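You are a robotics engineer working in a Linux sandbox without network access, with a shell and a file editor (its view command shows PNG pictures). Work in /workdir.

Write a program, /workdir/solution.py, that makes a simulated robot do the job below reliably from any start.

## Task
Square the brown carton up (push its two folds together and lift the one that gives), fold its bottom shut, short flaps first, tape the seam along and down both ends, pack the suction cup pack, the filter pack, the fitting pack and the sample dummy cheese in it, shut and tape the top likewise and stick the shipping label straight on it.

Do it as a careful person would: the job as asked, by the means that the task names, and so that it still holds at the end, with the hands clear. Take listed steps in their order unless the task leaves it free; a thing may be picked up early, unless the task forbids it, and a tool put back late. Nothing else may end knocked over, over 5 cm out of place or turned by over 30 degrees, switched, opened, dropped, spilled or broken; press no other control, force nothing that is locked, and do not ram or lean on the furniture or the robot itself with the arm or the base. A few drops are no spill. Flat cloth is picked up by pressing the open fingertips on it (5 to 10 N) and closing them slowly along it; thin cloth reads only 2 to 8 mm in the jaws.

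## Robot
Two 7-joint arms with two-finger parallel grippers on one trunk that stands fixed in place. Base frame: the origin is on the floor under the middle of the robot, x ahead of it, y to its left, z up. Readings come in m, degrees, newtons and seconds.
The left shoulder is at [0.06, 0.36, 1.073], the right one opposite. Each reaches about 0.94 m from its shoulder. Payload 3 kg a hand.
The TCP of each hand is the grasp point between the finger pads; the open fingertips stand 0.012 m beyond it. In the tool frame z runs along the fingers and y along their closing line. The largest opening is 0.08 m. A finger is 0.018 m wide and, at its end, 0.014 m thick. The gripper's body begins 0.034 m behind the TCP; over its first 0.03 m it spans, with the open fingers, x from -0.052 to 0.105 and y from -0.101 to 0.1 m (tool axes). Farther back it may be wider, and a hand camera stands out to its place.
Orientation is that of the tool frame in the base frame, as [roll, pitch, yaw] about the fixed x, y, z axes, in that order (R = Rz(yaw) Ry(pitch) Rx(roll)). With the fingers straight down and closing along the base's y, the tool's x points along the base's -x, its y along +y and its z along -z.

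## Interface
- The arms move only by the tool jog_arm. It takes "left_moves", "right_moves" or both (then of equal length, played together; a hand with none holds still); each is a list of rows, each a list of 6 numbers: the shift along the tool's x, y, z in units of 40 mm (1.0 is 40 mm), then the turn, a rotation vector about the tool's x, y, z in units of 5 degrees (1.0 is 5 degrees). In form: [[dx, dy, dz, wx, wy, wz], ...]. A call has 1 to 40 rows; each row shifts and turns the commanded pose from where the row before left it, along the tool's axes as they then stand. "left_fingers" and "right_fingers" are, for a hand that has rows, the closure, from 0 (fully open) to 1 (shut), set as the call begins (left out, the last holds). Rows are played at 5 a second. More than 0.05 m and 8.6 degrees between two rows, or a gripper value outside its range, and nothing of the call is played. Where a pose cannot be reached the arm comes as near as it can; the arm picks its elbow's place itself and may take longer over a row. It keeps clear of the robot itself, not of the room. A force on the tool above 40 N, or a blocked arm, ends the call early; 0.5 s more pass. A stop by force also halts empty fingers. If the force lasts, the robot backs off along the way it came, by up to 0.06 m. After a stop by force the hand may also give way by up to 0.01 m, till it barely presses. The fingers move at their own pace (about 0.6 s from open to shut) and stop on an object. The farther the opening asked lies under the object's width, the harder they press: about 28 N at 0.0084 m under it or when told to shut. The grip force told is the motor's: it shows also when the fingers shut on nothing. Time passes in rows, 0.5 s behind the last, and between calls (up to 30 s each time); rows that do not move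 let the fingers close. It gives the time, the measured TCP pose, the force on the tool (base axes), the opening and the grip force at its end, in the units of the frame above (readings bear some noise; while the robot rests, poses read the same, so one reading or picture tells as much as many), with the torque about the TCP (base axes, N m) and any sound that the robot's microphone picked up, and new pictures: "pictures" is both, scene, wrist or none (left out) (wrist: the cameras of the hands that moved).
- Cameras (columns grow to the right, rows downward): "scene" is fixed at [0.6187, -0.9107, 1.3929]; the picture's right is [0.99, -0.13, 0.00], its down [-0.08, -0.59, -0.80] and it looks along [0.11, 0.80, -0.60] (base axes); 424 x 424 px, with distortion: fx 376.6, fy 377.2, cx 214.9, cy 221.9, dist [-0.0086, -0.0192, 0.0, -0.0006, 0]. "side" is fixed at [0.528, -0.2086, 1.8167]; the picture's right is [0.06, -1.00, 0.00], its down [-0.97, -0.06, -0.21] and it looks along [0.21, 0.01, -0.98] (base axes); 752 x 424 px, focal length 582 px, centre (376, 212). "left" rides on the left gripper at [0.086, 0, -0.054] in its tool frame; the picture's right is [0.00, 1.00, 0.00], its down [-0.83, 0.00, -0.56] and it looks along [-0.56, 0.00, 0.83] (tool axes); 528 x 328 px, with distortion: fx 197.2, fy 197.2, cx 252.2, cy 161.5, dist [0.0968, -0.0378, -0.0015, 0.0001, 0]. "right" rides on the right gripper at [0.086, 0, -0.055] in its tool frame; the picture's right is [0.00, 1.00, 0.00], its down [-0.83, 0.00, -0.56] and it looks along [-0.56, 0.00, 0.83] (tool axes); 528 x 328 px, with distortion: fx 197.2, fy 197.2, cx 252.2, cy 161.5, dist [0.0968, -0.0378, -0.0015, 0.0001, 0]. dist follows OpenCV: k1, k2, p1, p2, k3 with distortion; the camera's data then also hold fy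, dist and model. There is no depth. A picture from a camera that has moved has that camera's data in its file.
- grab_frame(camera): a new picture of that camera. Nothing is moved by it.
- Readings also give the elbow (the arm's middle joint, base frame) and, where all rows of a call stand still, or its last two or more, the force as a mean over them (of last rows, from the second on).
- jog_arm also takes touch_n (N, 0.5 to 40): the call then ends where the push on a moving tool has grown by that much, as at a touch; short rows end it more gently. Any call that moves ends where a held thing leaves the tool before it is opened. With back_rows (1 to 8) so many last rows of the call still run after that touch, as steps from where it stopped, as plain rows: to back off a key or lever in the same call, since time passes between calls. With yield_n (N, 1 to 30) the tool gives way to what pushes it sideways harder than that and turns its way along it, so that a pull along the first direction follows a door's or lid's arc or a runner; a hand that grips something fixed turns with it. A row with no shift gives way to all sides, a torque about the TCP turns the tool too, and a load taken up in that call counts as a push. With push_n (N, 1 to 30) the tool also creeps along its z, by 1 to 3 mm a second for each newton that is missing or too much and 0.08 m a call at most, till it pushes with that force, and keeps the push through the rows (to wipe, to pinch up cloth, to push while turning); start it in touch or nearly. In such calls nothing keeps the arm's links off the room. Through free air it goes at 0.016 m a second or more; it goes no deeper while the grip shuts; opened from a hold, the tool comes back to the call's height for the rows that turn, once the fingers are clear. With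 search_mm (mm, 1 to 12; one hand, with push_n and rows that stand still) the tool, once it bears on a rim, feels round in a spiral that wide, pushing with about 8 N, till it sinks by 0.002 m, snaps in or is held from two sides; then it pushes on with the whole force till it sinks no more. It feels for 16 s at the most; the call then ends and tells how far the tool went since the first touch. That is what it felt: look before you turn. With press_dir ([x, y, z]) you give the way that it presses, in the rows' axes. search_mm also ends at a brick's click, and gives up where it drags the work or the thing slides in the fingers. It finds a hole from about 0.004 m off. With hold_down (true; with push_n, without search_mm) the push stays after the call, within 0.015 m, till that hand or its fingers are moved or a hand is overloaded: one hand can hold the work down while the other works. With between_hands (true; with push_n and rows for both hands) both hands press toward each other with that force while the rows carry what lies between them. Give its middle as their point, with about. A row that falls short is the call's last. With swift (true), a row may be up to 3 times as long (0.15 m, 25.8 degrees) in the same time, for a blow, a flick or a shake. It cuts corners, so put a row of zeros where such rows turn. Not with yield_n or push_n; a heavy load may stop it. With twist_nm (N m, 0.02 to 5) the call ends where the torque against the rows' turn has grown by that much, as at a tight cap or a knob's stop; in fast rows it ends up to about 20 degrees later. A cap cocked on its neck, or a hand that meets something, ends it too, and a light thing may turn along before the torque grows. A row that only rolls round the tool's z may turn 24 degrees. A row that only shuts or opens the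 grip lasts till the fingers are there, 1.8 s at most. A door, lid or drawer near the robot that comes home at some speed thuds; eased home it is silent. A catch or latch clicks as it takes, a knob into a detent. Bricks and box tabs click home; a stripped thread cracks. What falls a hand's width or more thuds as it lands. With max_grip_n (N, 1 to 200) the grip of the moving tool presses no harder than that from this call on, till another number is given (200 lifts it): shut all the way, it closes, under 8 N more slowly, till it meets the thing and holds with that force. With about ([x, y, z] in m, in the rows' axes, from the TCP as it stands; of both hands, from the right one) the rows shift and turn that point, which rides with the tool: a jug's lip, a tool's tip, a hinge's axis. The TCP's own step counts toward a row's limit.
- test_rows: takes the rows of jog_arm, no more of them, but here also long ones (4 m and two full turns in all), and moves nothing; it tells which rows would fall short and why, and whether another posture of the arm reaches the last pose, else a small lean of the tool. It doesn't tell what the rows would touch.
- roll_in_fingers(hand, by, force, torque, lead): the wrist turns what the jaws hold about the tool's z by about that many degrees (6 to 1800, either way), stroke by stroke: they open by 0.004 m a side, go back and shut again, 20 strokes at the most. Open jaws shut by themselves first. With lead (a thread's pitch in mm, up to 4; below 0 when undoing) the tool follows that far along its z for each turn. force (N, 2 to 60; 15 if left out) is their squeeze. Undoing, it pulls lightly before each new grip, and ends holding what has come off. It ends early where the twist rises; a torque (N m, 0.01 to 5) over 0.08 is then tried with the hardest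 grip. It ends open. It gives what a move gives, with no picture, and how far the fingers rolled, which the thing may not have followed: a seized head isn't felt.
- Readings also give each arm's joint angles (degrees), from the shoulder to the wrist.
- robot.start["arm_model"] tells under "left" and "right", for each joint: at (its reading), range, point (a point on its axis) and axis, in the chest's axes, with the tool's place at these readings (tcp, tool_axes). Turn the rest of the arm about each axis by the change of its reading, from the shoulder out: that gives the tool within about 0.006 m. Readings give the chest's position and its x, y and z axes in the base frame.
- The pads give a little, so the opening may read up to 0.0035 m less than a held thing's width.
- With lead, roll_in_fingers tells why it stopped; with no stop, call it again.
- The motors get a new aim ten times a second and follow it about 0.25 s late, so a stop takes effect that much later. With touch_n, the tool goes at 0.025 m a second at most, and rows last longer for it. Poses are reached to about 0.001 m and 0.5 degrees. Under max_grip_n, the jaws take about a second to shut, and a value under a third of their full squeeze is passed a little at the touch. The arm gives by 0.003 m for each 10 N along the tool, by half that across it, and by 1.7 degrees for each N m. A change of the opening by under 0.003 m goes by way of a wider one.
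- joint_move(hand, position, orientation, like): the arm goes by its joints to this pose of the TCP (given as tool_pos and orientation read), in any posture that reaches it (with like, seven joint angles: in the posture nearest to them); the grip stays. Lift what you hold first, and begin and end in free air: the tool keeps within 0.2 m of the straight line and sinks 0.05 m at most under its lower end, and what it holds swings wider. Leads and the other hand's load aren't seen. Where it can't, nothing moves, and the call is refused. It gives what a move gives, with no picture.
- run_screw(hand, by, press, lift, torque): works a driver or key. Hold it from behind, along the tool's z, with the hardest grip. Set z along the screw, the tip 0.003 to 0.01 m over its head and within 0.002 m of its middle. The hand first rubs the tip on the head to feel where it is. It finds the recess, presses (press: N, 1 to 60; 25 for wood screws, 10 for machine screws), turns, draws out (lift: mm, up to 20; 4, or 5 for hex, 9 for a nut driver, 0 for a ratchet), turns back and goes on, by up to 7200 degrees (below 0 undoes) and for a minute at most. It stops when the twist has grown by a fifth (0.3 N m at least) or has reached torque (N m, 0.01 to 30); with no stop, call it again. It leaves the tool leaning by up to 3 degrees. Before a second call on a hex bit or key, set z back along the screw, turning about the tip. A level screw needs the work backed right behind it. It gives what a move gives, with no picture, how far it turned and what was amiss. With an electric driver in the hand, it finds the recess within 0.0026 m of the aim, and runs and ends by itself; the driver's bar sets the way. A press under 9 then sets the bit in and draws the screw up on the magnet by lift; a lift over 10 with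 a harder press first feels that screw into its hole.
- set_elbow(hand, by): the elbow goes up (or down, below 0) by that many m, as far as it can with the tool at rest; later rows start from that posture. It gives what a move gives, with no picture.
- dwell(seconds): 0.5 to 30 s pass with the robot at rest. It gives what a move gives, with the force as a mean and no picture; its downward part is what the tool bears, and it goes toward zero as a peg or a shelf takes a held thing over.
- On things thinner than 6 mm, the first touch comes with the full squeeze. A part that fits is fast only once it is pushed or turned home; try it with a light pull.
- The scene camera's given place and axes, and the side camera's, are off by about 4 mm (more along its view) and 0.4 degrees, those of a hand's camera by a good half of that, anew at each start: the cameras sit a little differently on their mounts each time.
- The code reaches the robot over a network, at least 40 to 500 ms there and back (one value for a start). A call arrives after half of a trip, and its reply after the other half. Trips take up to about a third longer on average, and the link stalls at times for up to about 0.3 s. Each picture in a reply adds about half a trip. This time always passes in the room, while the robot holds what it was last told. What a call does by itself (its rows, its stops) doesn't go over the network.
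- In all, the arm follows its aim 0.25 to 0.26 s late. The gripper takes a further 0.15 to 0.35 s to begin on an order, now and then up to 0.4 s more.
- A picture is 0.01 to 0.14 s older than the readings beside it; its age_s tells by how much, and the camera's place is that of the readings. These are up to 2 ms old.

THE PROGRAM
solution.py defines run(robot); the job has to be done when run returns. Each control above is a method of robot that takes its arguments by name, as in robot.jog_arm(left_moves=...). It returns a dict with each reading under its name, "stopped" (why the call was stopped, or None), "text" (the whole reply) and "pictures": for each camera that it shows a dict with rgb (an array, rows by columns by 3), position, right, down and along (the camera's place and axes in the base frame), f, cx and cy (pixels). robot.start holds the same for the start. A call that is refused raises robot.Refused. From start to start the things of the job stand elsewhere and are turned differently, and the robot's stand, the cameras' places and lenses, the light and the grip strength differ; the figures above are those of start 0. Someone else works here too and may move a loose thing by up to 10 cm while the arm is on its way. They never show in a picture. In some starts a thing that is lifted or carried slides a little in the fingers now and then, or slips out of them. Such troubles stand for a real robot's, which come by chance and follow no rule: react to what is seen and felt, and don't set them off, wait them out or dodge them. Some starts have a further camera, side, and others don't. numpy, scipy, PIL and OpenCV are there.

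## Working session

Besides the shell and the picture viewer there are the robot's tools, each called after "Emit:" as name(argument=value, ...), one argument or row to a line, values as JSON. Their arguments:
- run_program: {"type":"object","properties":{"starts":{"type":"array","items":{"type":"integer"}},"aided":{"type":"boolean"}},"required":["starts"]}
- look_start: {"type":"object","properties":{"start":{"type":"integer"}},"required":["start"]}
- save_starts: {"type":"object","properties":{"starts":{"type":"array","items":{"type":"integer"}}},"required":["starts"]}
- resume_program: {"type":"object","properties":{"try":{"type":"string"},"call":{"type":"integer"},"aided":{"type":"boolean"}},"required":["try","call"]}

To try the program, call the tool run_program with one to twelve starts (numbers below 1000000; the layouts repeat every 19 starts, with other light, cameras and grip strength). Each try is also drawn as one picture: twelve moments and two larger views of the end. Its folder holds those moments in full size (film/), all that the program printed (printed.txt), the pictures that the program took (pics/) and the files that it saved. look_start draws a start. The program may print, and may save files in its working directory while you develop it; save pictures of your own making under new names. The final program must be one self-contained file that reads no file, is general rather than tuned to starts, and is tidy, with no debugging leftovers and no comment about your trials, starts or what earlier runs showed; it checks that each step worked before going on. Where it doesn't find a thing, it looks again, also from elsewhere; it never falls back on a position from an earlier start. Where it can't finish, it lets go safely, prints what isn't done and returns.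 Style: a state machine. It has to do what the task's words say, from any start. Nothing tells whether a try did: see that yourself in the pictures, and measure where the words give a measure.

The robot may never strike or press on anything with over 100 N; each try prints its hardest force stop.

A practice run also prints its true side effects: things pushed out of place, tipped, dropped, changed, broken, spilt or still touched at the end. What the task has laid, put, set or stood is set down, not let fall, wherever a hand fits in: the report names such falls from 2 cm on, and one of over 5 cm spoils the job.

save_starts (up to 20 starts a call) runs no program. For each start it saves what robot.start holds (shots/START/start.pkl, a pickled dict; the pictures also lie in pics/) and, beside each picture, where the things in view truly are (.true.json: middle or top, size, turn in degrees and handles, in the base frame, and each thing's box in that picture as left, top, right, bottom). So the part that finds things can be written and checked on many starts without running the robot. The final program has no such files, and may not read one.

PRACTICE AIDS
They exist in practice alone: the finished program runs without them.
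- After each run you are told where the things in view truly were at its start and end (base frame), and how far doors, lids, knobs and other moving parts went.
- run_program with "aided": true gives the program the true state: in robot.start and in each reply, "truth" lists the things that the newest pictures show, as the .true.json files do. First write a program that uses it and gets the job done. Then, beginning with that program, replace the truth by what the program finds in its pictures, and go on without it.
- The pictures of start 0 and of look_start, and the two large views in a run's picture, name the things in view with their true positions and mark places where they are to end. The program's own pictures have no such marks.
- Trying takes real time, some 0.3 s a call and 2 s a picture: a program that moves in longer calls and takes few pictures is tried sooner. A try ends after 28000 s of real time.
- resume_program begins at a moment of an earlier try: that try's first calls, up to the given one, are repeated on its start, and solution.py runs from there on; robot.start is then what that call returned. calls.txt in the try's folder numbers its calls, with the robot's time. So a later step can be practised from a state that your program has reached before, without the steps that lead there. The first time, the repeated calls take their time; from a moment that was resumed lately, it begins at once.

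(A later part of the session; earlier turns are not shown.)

```bash
cd /workdir; ls; cat lib0.py; cat e0.py
```

```text
camu.py
e0.py
e1.py
exp_square.py
k1.py
kin.py
layouts.py
lib0.py
mont.py
pics
runs
shots
solution.py
start0
v
import numpy as np, json, time, builtins
_LOG=open('log.txt','w')
def print(*a,**k): builtins.print(*a,**k,file=_LOG,flush=True)
from scipy.spatial.transform import Rotation as Rot
np.set_printoptions(precision=4, suppress=True, linewidth=160)
def rpy(o): return Rot.from_euler('xyz', o, degrees=True).as_matrix()
def rot(axis, deg):
    a=np.array(axis,float); return Rot.from_rotvec(a/np.linalg.norm(a)*np.radians(deg)).as_matrix()
X,Y,Z=np.eye(3)
DOWN=np.diag([-1.,1,-1])
def split(h,R):
    z=R[:,2]; ax=np.cross(-Z,z); n=np.linalg.norm(ax); sw=ax/n*np.arctan2(n,-z[2]) if n>1e-9 else np.zeros(3)
    x=Rot.from_rotvec(-sw).apply(R[:,0]); psi=np.degrees(np.arctan2(x[1],x[0])); lo=45 if h=='right' else -45
    return sw,(psi-lo)%360+lo
def blend(h,R,S,f):
    if Rot.from_matrix(R.T@S).magnitude()<.6: return R@Rot.from_rotvec(Rot.from_matrix(R.T@S).as_rotvec()*f).as_matrix()
    (a,p),(b,q)=split(h,R),split(h,S)
    return Rot.from_rotvec(a+(b-a)*f).as_matrix()@rot(Z,p+(q-p)*f-180)@DOWN
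def span(h,R,S):
    M=[blend(h,R,S,f) for f in np.linspace(0,1,9)]
    return 8*max(np.degrees(Rot.from_matrix(a.T@b).magnitude()) for a,b in zip(M,M[1:]))
class Rig:
    def __init__(s, robot):
        s.r=robot; s.last=robot.start; s.truth={}
        s.note(robot.start)
        s.cmd={h:s.meas(h) for h in ('left','right')}
    def note(s,o):
        s.last=o
        t=o.get('truth')
        if t:
            for x in (t['things'] if isinstance(t,dict) else t): s.truth[x['name']]=x
    def meas(s,h): return np.array(s.last[h+'_tool_pos']), rpy(s.last[h+'_orientation'])
    def F(s,h): return np.array(s.last[h+'_contact_force'])
    def show(s,tag=''):
        o=s.last
        print(f"[{tag}] t={o['time']:.1f} stop={o['stopped']}")
        for h in ('left','right'):
            print('   ',h[0],o[h+'_tool_pos'],o[h+'_orientation'],'F',o[h+'_contact_force'],'T',o[h+'_ft_torque'],'w',o[h+'_grip_width'],o[h+'_grasp_force'],'q',o[h+'_joint angles'])
    def rows(s,p,R,path):
        out=[]
        for q,S in path:
            out.append([*(R.T@(q-p)/0.04),*(np.degrees(Rot.from_matrix(R.T@S).as_rotvec())/5)]); p,R=q,S
        return [[float(x) for x in r] for r in out]
    def move(s,left=None,right=None,step=0.03,ang=8,lf=None,rf=None,**kw):
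        T={h:v for h,v in (('left',left),('right',right)) if v is not None}
        T={h:(v if isinstance(v,list) else [v]) for h,v in T.items()}
        n=max(len(v) for v in T.values())
        start={h:s.cmd[h] for h in T}; paths={h:[] for h in T}; cur=dict(start)
        for i in range(n):
            k=1
            for h,v in T.items():
                q,S=v[min(i,len(v)-1)]; p,R=cur[h]
                k=max(k,int(np.ceil(np.linalg.norm(np.array(q)-p)/step-1e-6)),int(np.ceil(span(h,R,S)/ang-1e-6)))
            for h,v in T.items():
                q,S=v[min(i,len(v)-1)]; q=np.array(q,float); p,R=cur[h]
                paths[h]+=[(p+(q-p)*j/k,blend(h,R,S,j/k)) for j in range(1,k+1)]; cur[h]=(q,S)
        N=len(next(iter(paths.values())))
        for a in range(0,N,40):
            args=dict(kw)
            if a+40<N: args.pop('pictures',None)
            for h in T:
                args[h+'_moves']=s.rows(*s.cmd[h],paths[h][a:a+40])
            if lf is not None: args['left_fingers']=lf
            if rf is not None: args['right_fingers']=rf
            o=s.r.jog_arm(**args); s.note(o)
            short='out of reach' in o['text']
            for h in T:
                s.cmd[h]=paths[h][a:a+40][-1] if not (o['stopped'] or short or 'push_n' in kw) else s.meas(h)
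            for l in o['text'].split('\n'):
                if not l.startswith(('time','left_','right_','chest','stopped')) and 'joints allow' not in l: print('   >>',l)
            if o['stopped']: print('STOP',o['stopped'][:90])
            if o['stopped'] or short: break
        return o
    def grab(s,c):
        o=s.r.grab_frame(camera=c)
        t=o.get('truth')
        if t:
            for x in (t['things'] if isinstance(t,dict) else t): s.truth[x['name']]=x
        return o['pictures'][c]
def lookat(eye,target,up=-Z):
    a=np.array(target,float)-eye; a/=np.linalg.norm(a)
    r=np.cross(a,up); r/=np.linalg.norm(r); d=np.cross(a,r)
    C=np.array([[0,1,0],[-.8271,0,-.5621],[-.5621,0,.8271]]).T
    R=np.array([r,d,a]).T@C.T
    R=Rot.from_matrix(R).as_matrix()
    return np.array(eye)-R@np.array([.086,0,-.0545]),R
def brief(g,tag,h=('left','right')):
    o=g.last
    print(f"[{tag}] t={o['time']:.1f}",*[f"{k[0]}:{o[k+'_tool_pos']} F{o[k+'_contact_force']} w{o[k+'_grip_width']}" for k in h])
def angles(g,cam='scene'):
    old=g.truth; g.truth={}
    g.grab(cam); new=g.truth; g.truth={**old,**new}
    c=new.get('brown carton',{})
    print('    truth',c.get('centre'),c.get('yaw'),c.get('tilt'),*sorted(''.join(w[0] for w in k.split()[2:4])+'='+str(round(v['now'])) for k,v in new.items() if 'now' in v))
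def zaxis(z,xhint):
    z=np.array(z,float); z/=np.linalg.norm(z); x=np.array(xhint,float); x-=z*(x@z); x/=np.linalg.norm(x)
    return np.array([x,np.cross(z,x),z]).T
def gun(P,t,lam,tilt=33,ga=.035):
    l=np.radians(lam); a=-Z*np.cos(l)-t*np.sin(l); b=-t*np.cos(l)+Z*np.sin(l); c=np.cross(a,b)
    return hand(P-.235*a+.033*b,a,c,tilt,ga)
def hand(H,a,c,tilt=33,ga=.035):
    k=np.radians(tilt); return H+ga*a,zaxis(-c*np.cos(k)+a*np.sin(k),-a)
def rb(g,tag,h='right'):
    o=g.last; print(f"[{tag}] {o[h+'_tool_pos']} F{o[h+'_contact_force']} T{o[h+'_ft_torque']} w{o[h+'_grip_width']} Fl{o['left_contact_force']}")
def box(g):
    g.grab('scene'); T=g.truth
    c=T['brown carton inside']; return np.array(c['top']),c['yaw']
class Box:
    def __init__(s,C,yaw,rim): s.C=np.array([C[0],C[1],rim]); s.s=rot(Z,yaw)@X; s.n=np.cross(Z,s.s)
    def at(s,a,n,h): return s.C+a*s.s+n*s.n+h*Z
def aim(tip,way,tilt,cam=-1):
    t=np.radians(tilt); z=way*np.cos(t)-Z*np.sin(t)
    return tip-.012*z,zaxis(z,cam*(way*np.sin(t)+Z*np.cos(t)))
def flap(B,side,a,beta,tilt,face=1,r=.058):
    b=np.radians(beta); w=-side*B.n; m=face*(-w*np.cos(b)+Z*np.sin(b))
    p,R=aim(B.at(a,side*.076,0)+r*(w*np.sin(b)+Z*np.cos(b)),w,tilt)
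    return p+m*(.002+.009*abs(m@R[:,0])),R
def up(p,d): return p[0]+d*Z,p[1]
def off(p,d): return p[0]+d,p[1]
def fb(g,tag): print(tag,g.F('left'),g.F('right'),end=''); angles(g)
def wallpose(C,B,side,tilt,psi,half):
    t=np.radians(tilt); w=-side*B.n; p,R=aim(-w*(half+.009*abs(np.sin(t))),w,tilt); Q=rot(B.n,psi)
    return C+Q@p,Q@R
def pinch(P,d,pitch):
    k=np.radians(pitch); return P,zaxis(d*np.cos(k)-Z*np.sin(k),np.cross(Z,d))
def lab(g,tag):
    g.truth.pop('shipping label',0); g.grab('right'); g.grab('scene'); t=g.truth.get('shipping label',{}); print(tag,g.last['left_tool_pos'],g.F('left'),t.get('centre'),t.get('yaw'),t.get('tilt'),t.get('foot_top_z'))
def jm(g,h,P,like):
    try:
        o=g.r.joint_move(hand=h,position=[float(x) for x in P[0]],orientation=[float(x) for x in Rot.from_matrix(P[1]).as_euler('xyz',degrees=True)],like=[float(x) for x in like])
        g.note(o); g.cmd[h]=g.meas(h); print('jm',h,o['time'],o[h+'_joint angles'],o['stopped']); return True
    except g.r.Refused as e: print('refused',e); return False
def qs(g,h='left'): print('   q',g.last['time'],g.last[h+'_joint angles'],g.last[h+'_elbow'])
```

```bash
cd /workdir; cat exp_square.py; cat kin.py; cat camu.py; cat mont.py; cat layouts.py
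```

```text
def run(robot):
    g=Rig(robot)
    c=g.truth['brown carton']; u=rot(Z,c['yaw'])@X; v=np.cross(Z,u); c0=np.array(c['centre']); c0[2]=.74
    P=lambda a,b,z: c0+a*u+b*v+z*Z
    def RLf(l): t=np.radians(l); return zaxis(-Z*np.cos(t)+u*np.sin(t),-u)
    def RRf(l): t=np.radians(l); return zaxis(-Z*np.cos(t)-u*np.sin(t),-u)
    RL=RLf(0); RR=RRf(20)
    pl=P(-.105-.014,0,.015); pr=P(.255+.022,0,.017)
    g.move(left=[(pl+.12*Z,RL),(pl+.02*Z,RL),(pl,RL)],right=[(pr+.12*Z,RR),(pr+.02*Z,RR),(pr,RR)],lf=.4,rf=.4); g.show('at')
    pd=list(RR.T@-u)
    g.move(right=[(pr,RR)]*12,push_n=9,press_dir=pd); g.cmd['right']=g.meas('right'); brief(g,'touch')
    pl1,pr1=g.meas('left')[0],g.meas('right')[0]
    A0=pl1+.0095*u; A0[2]=.745; C0=A0+.36*u
    oL=RL.T@(pl1-A0); oR=RR.T@(pr1-C0); print(oL,oR)
    def pose(th,al,lL,lR,pre=0.,shift=0.):
        t,a=np.radians([th,al]); B=A0+(.21+shift)*u
        A=B+.21*(-u*np.cos(a)+Z*np.sin(a)); C=B+.15*(u*np.cos(t-a)+Z*np.sin(t-a))
        d=(C-A)/np.linalg.norm(C-A); A=A+d*pre; C=C-d*pre
        return (A+RLf(lL)@oL,RLf(lL)),(C+RRf(lR)@oR,RRf(lR))
    for k,(th,al,lL,lR) in enumerate([(10,0,0,20),(20,0,0,16),(30,0,0,12),(40,2,3,10),(50,10,10,10),(60,18,16,12),(75,28,22,15),(90,35,28,18),(105,38,34,18),(118,40,40,18),(105,38,34,15),(97,35,30,12),(93,28,28,5),(92,20,28,0)]):
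        l,r=pose(th,al,lL,lR,pre=.0015,shift=.0005*max(0,th-40) if k<10 else .039)
        g.move(left=l,right=r,step=.008,ang=3); brief(g,(th,al)); angles(g)
    l,r=g.cmd['left'],g.cmd['right']
    g.move(left=(l[0]-.02*u+.0*Z,l[1]),right=(r[0]+.01*u,r[1]),step=.004); angles(g)
    g.move(left=(l[0]-.04*u+.15*Z,l[1]),right=(r[0]+.04*u+.1*Z,r[1])); angles(g)
    robot.dwell(seconds=10); angles(g)
import numpy as np
from scipy.spatial.transform import Rotation as Rot
np.set_printoptions(precision=3, suppress=True, linewidth=160)
X,Y,Z=np.eye(3)
DOWN=np.diag([-1.,1,-1])
def rot(axis, deg):
    a=np.array(axis,float); return Rot.from_rotvec(a/np.linalg.norm(a)*np.radians(deg)).as_matrix()
def zaxis(z,xhint):
    z=np.array(z,float); z/=np.linalg.norm(z); x=np.array(xhint,float); x=x-z*(x@z); x/=np.linalg.norm(x)
    return np.array([x,np.cross(z,x),z]).T
import pickle
M=pickle.load(open('/workdir/shots/0/start.pkl','rb'))['arm_model']
def rv(a,t):
    K=np.array([[0,-a[2],a[1]],[a[2],0,-a[0]],[-a[1],a[0],0]]); return np.eye(3)+np.sin(t)*K+(1-np.cos(t))*K@K
class Arm:
    def __init__(s,h):
        m=M[h]; s.at=np.array(m['at']); s.lim=np.array(m['range']); s.P=np.array(m['point'])+[0,0,1.073]
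        s.A=np.array(m['axis']); s.A/=np.linalg.norm(s.A,axis=1)[:,None]; s.tcp=np.array(m['tcp'])+[0,0,1.073]; s.R0=Rot.from_matrix(np.array(m['tool_axes']).T).as_matrix()
    def fk(s,q):
        R=np.eye(3); t=np.zeros(3); P=[];A=[]
        for i in range(7):
            P.append(R@s.P[i]+t); A.append(R@s.A[i])
            r=rv(s.A[i],np.radians(q[i]-s.at[i])); t=t+R@(s.P[i]-r@s.P[i]); R=R@r
        return R@s.tcp+t,R@s.R0,np.array(P),np.array(A)
    def ik(s,p,R,q,it=60,center=0.3):
        q=np.array(q,float); mid=s.lim.mean(1); half=(s.lim[:,1]-s.lim[:,0])/2
        for k in range(it):
            pp,RR,P,A=s.fk(q)
            e=np.r_[p-pp,0.3*Rot.from_matrix(R@RR.T).as_rotvec()]
            J=np.r_[np.cross(A,pp-P).T,0.3*A.T]
            Ji=J.T@np.linalg.inv(J@J.T+1e-4*np.eye(6))
            g=-center*((q-mid)/half)**5*(k<it-8)
            d=Ji@e+(np.eye(7)-np.linalg.pinv(J)@J)@g
            d*=min(1,0.2/max(1e-9,abs(d).max()))
            q=np.clip(q+np.degrees(d),s.lim[:,0],s.lim[:,1])
        pp,RR,P,A=s.fk(q)
        return q,np.linalg.norm(p-pp)+0.3*Rot.from_matrix(R@RR.T).magnitude()
    def margin(s,q): return np.minimum(q-s.lim[:,0],s.lim[:,1]-q)
    def follow(s,poses,q=None,n=6,show=True):
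        q=s.at.copy() if q is None else q; out=[]
        for p,R in poses:
            p0,R0,_,_=s.fk(q); w=Rot.from_matrix(R0.T@R).as_rotvec(); worst=0; mm=999
            for j in range(1,n+1):
                q,e=s.ik(p0+(np.array(p)-p0)*j/n,R0@Rot.from_rotvec(w*j/n).as_matrix(),q,it=22); worst=max(worst,e); mm=min(mm,s.margin(q).min())
            out.append((q,worst,mm))
            if show: print('  ',np.array(p),'q',np.round(q).astype(int),'err %.3f'%worst,'margin %.0f'%mm,'j',s.margin(q).argmin()+1,'elbow',np.round(s.fk(q)[2][3],2))
        return out
L,Rr=Arm('left'),Arm('right')
import numpy as np, cv2, json
def load(f):
    c=json.load(open(f[:-4]+'.json')); c={k:(np.array(v) if isinstance(v,list) else v) for k,v in c.items()}
    c['rgb']=cv2.imread(f)[:,:,::-1].copy(); return c
def project(c,P):
    P=np.asarray(P,float)-c['position']; z=P@c['along']; x=P@c['right']/z; y=P@c['down']/z
    if 'dist' in c:
        k1,k2,p1,p2,k3=c['dist']; r=np.minimum(x*x+y*y,2.6); d=1+k1*r+k2*r*r+k3*r**3
        x,y=x*d+2*p1*x*y+p2*(r+2*x*x),y*d+p1*(r+2*y*y)+2*p2*x*y
    return np.stack([x*c['f']+c['cx'],y*c.get('fy',c['f'])+c['cy']],-1)
def plane(c,o,ex,ey,xr,yr,res):
    xs=np.arange(*xr,res); ys=np.arange(yr[1],yr[0],-res)
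    P=np.array(o)+xs[None,:,None]*np.array(ex)+ys[:,None,None]*np.array(ey)
    uv=project(c,P).astype('f4'); return cv2.remap(c['rgb'],uv[...,0],uv[...,1],cv2.INTER_CUBIC)
def grid(im,xr,yr,res,step=.02):
    im=im.copy()
    for x in np.arange(np.ceil(xr[0]/step)*step,xr[1],step):
        i=int(round((x-xr[0])/res)); im[::3,min(i,im.shape[1]-1)]=(0,255,255); cv2.putText(im,'%d'%round(x*1000),(i+1,10),0,.35,(255,255,255))
    for y in np.arange(np.ceil(yr[0]/step)*step,yr[1],step):
        i=int(round((yr[1]-y)/res)); im[min(i,im.shape[0]-1),::3]=(0,255,255); cv2.putText(im,'%d'%round(y*1000),(1,i-2),0,.35,(255,255,255))
    return im
import sys,glob
from PIL import Image, ImageDraw
# usage: mont.py out cols scale files...
out,cols,sc=sys.argv[1],int(sys.argv[2]),float(sys.argv[3]); fs=sys.argv[4:]
ims=[]
for f in fs:
    crop=None
    if '@' in f: f,c=f.split('@'); crop=tuple(map(int,c.split(',')))
    im=Image.open(f).convert('RGB')
    if f.endswith(('left.png','right.png')) and crop is None: im=im.rotate(180)
    if crop: im=im.crop(crop)
    im=im.resize((int(im.width*sc),int(im.height*sc)),Image.LANCZOS)
    ImageDraw.Draw(im).text((3,3),f.split('/')[-1][:-4],fill=(255,255,0)); ims.append(im)
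w=max(i.width for i in ims); h=max(i.height for i in ims)
W=Image.new('RGB',(w*min(cols,len(ims)),h*((len(ims)+cols-1)//cols)))
for i,im in enumerate(ims): W.paste(im,((i%cols)*w,(i//cols)*h))
W.save(out); print(W.size)
import json,glob,numpy as np,cv2
from camu import *
def truth(s):
    d={}
    for f in sorted(glob.glob(f'shots/{s}/pics/*.true.json')):
        t=json.load(open(f))
        for x in (t['things'] if isinstance(t,dict) else t): d[x['name']]=x
    return d
if __name__=='__main__':
    res=.0033; T=[]
    for s in range(19):
        c=load(glob.glob(f'shots/{s}/pics/*side.png')[0])
        im=plane(c,[0,0,.75],[0,-1,0],[1,0,0],(-.4,.85),(.45,1.05),res)[:,:,::-1].copy()
        px=lambda p:(int((.4-p[1])/res),int((1.05-p[0])/res))
        for x in np.arange(.5,1.01,.1):
            for y in np.arange(-.8,.41,.1): cv2.circle(im,px((x,y)),1,(0,255,255) if abs(y)>.01 else (0,0,255),-1)
        cv2.ellipse(im,px((.06,.36)),(int(.8/res),)*2,0,-70,-10,(200,0,200),1)
        cv2.putText(im,str(s),(3,15),0,.6,(0,0,255),2); T.append(im)
    T.append(T[0]*0)
    cv2.imwrite('v/a.png',np.vstack([np.hstack(T[i:i+4]) for i in range(0,20,4)]))
```

```bash
cd /workdir; for r in 011 016 017 018 019 020; do echo "=== $r"; sed -n '/^def run/,$p' runs/${r}_start*/solution.py; done
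```

```text
=== 011
def run(robot):
    g=Rig(robot); angles(g)
    c={'yaw':-91.}; u=rot(Z,c['yaw'])@X; v=np.cross(Z,u)
    f=np.array(g.truth['brown carton back bottom flap']['centre'])
    p=f-.021*v-.07*u
    Rh=rot(Z,-22)@zaxis(v,-u)
    g.move(right=(np.array([.5,-.5,1.05]),DOWN),left=(np.array([.52,-.1,1.02]),zaxis(-Z,-u)),lf=.3)
    g.move(left=[(p-.07*v+.03*Z,Rh),(p-.05*v,Rh),(p,Rh)]); 
    g.move(left=[(p,Rh)]*5,lf=1); brief(g,'grip')
    g.move(left=(p+.04*Z,Rh),step=.01)
    top=np.array([.72,-.19,.74+.248-.017+.02]); R=rot(Y,90)@rot(Z,-90-c['yaw'])@Rh
    g.move(left=[(np.array([.62,-.19,.97]),rot(Y,45)@Rh),(top,R)],step=.015,ang=4); g.show('up'); angles(g)
    g.move(left=(top-.019*Z,R),step=.004); brief(g,'down'); angles(g)
    f=np.array(g.truth['brown carton front bottom flap']['centre']); th0=g.truth['brown carton left wall']['now']
    q=f+[0,-.075,.021]; RR=rot(X,15)@zaxis(-Z,-Y)
    g.move(right=[(q+[0,-.1,.08],RR),(q+.05*Z,RR),(q,RR)],rf=.4); g.show('r')
    g.move(right=[(q,RR)]*5,rf=1); brief(g,'grip'); angles(g)
    pl=g.cmd['left'][0]+.006*Z; q=q+.006*Z
    def at(th,n=8):
        d=.153*np.array([np.sin(np.radians(th))-np.sin(np.radians(th0)),-np.cos(np.radians(th))+np.cos(np.radians(th0)),0])
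        l=(pl+.3*d*[0,1,0],R); r=(q-d*[1,.7,0],RR)
        g.move(left=[l]*n,right=[r]*n,step=.01)
        t=np.array([np.cos(np.radians(th)),np.sin(np.radians(th)),0])
        print(th,'tau %.3f'%(.153*(g.F('right')-g.F('left'))@t/2),g.F('right'),end=''); angles(g)
    for th in (62,66,75,90,105,120,110,100,90,80,70,90,110,120): at(th)
    robot.dwell(seconds=30); at(120)
    for th in (110,100,90,80,70,90,110,130,150,135,120,105,90,80): at(th)
=== 016
def run(robot):
    g=Rig(robot); angles(g)
    l,r=g.cmd['left'],g.cmd['right']
    d=np.array([.015,.09,0])
    r=(r[0]+[.002,-.028,0]+d,r[1]); l=(l[0]+d,l[1])
    g.move(left=l,right=r,step=.01)
    l=(l[0]-.013*Z,l[1]); r=(r[0]-.008*Z,r[1])
    g.move(left=l,right=r,step=.005); angles(g)
    g.move(left=[l]*4,right=[r]*4,lf=.5,rf=.5)
    g.move(left=(l[0]+.06*Z,l[1]),right=(r[0]+.06*Z,r[1])); angles(g)
    C,yaw=box(g); print(C,yaw); C[2]=.908
    def pose(sg,d,h,tau):
        s=sg*Y; t=np.radians(tau); z=-s*np.cos(t)-Z*np.sin(t)
        return C+(.103-d)*s+h*Z-.012*z,zaxis(z,Z)
    def both(L,**k): g.move(left=[pose(1,*x) for x in L],right=[pose(-1,*x) for x in L],**k)
    g.move(left=(pose(1,-.06,.16,80)[0],pose(1,-.06,.16,80)[1]),right=pose(-1,-.06,.16,80),lf=1,rf=1); g.show()
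    both([(-.04,.05,20),(-.01,.05,20)]); g.show(); angles(g)
    for x in [(.005,.05,20),(.02,.04,20),(.03,.025,20),(.033,.012,20),(.03,.0,25),(.027,-.005,32),(.02,-.005,40)]:
        both([x]*4,step=.005); print(x,g.F('left'),g.F('right'),end=''); angles(g)
    both([(.0,.03,30),(-.04,.06,30)],step=.01); angles(g)
=== 017
def run(robot):
    g=Rig(robot); angles(g)
    C,yaw=box(g); print(C,yaw); C[2]=.908
    def pose(sg,d,h,tau):
        s=sg*Y; t=np.radians(tau); z=-s*np.cos(t)-Z*np.sin(t)
        return C+(.103-d)*s+h*Z-.012*z,zaxis(z,-Z)
    def both(L,**k): g.move(left=[pose(1,*x) for x in L],right=[pose(-1,*x) for x in L],**k)
    g.move(left=(pose(1,-.06,.16,80)[0],pose(1,-.06,.16,80)[1]),right=pose(-1,-.06,.16,80),lf=1,rf=1); g.show()
    both([(-.04,.05,20),(-.01,.05,20)]); g.show(); angles(g)
    for x in [(.005,.05,20),(.02,.04,20),(.03,.025,20),(.033,.012,20),(.03,.0,25),(.027,-.005,32),(.02,-.005,40)]:
        both([x]*4,step=.005); print(x,g.F('left'),g.F('right'),end=''); angles(g)
    both([(.0,.03,30),(-.04,.06,30)],step=.01); angles(g)
=== 018
def run(robot):
    g=Rig(robot); C,yaw=box(g); print(C,yaw); C[2]=.912
    R=zaxis(-Z,-Y); p=C+.077*X+.062*Z
    g.move(left=(np.array([.6,.1,1.05]),zaxis(-Z,Y)),right=[(g.cmd['right'][0]+.08*Z,g.cmd['right'][1]),(p+.06*Z,R),(p,R)],rf=.5)
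    g.move(right=[(p,R)]*4,rf=1); rb(g,'pinch')
    W=np.array([.69,-.17,.912]); path=[]
    for f in np.linspace(0,1,10):
        Q=rot(Z,(-180-yaw)*f); path.append((C+(W-C)*f+Q@(p-C),Q@R))
    g.move(right=path,step=.015,ang=5); angles(g)
    p,R=path[-1]; g.move(right=[(p,R)]*4,rf=.5); g.move(right=(p+.05*Z,R)); angles(g)
    C,yaw=box(g); print(C,yaw); C[2]=.912
    def pose(sg,d,h,tau):
        s=sg*Y; t=np.radians(tau); z=-s*np.cos(t)-Z*np.sin(t)
        return C+(.076-d)*s+h*Z-.012*z,zaxis(z,-Z)
    def both(L,**k): g.move(left=[pose(1,*x) for x in L],right=[pose(-1,*x) for x in L],**k)
    both([(-.05,.12,45),(-.03,.055,30),(-.008,.055,30)],lf=1,rf=1); g.show()
    for b in (5,10,15,20,25,30,40):
        t=np.radians(b); x=(.055*np.sin(t)-.005*np.cos(t),.055*np.cos(t)+.005*np.sin(t),30)
        both([x]*4,step=.005); print(b,g.F('left'),g.F('right'),end=''); angles(g)
=== 019
def run(robot):
    g=Rig(robot); C,yaw=box(g); B=Box(C,yaw-180,.912)
    L=[flap(B,1,0,b,t,-1) for b,t in((10,70),(-15,70),(-40,70),(-65,75),(-90,80),(-112,85))]
    R=[flap(B,-1,0,b,t,-1) for b,t in((10,70),(-15,70),(-40,70),(-65,75),(-90,80),(-112,85))]
    g.move(left=[up(L[0],.06),L[0]],right=[up(R[0],.06),R[0]],lf=1,rf=1); fb(g,'in')
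    g.move(left=L,right=R,step=.01); fb(g,'spread')
    g.move(left=up(L[-1],.07),right=up(R[-1],.07)); fb(g,'free')
    C,yaw=box(g); B=Box(C,yaw-180,.912)
    H=aim(B.at(0,-.045,-.008),B.n,90)
    g.move(left=[off(flap(B,1,-.03,-80,35),.03*B.n+.05*Z)],right=[up(H,.08)],rf=0)
    g.move(right=[H]*3,step=.01); fb(g,'hold')
    g.move(left=[off(flap(B,1,-.03,-80,35),.03*B.n)]+[flap(B,1,-.03,b,35) for b in (-80,-60,-40,-20,0)],step=.012); fb(g,'l0')
    g.move(left=[flap(B,1,-.03,b,35,r=.053) for b in (20,40,60)],step=.012); fb(g,'l60')
    g.move(left=[flap(B,1,-.03,b,38,r=.05) for b in (75,90)],step=.008); fb(g,'l90')
    g.move(right=[up(H,.07),off(flap(B,-1,.04,-80,35),-.03*B.n+.06*Z),off(flap(B,-1,.04,-80,35),-.03*B.n)],rf=0); fb(g,'r')
    g.move(right=[flap(B,-1,.04,b,35) for b in (-80,-60,-40,-20,0)],step=.012,rf=1); fb(g,'r0')
    g.move(right=[flap(B,-1,.04,b,38,r=.05) for b in (20,40,60,75,90)],step=.01); fb(g,'r90')
=== 020
def run(robot):
    g=Rig(robot); C,yaw=box(g); B=Box(C,yaw%360-180,.912); print(B.C,B.s)
    S=aim(B.at(-.082,0,.006),B.s,60)
    g.move(left=[flap(B,1,-.03,b,38,r=.05) for b in (70,45,20)]+[up(flap(B,1,-.03,20,38,r=.05),.06),off(S,.085*Z-.01*B.s),up(S,.01)],lf=.3,step=.015); fb(g,'str')
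    g.move(left=[g.cmd['left']]*12,push_n=16,press_dir=list(S[1].T@-Z),hold_down=True); fb(g,'hold'); print(g.meas('left')[0])
    g.move(right=[off(g.cmd['right'],.05*Z-.03*B.n),(np.array([.66,-.6,1.0]),DOWN)],rf=.2); g.grab('right')
    G=g.truth['blue tape gun']; H=np.array(G['handles'][0]); a=rot(Z,G['yaw'])@X
    p,R=hand(H,a,Z,20)
    g.move(right=[(p+.08*Z,R),(p,R)]); g.move(right=[(p,R)]*5,rf=1); rb(g,'grip')
    g.move(right=[(p+.03*Z,R),(p+.12*Z,R)],step=.01)
    t=-B.s; P=B.at(.109+.012,0,-.05)
    g.move(right=[(p+.3*Z,R),gun(P+.09*Z-.02*t,t,12),gun(P-.02*t,t,12)],step=.02,ang=5); g.show('wall'); g.grab('scene'); print(g.truth['blue tape gun'])
    g.move(right=gun(P+.015*t,t,12),touch_n=3,step=.003); rb(g,'touch'); fb(g,'')
```

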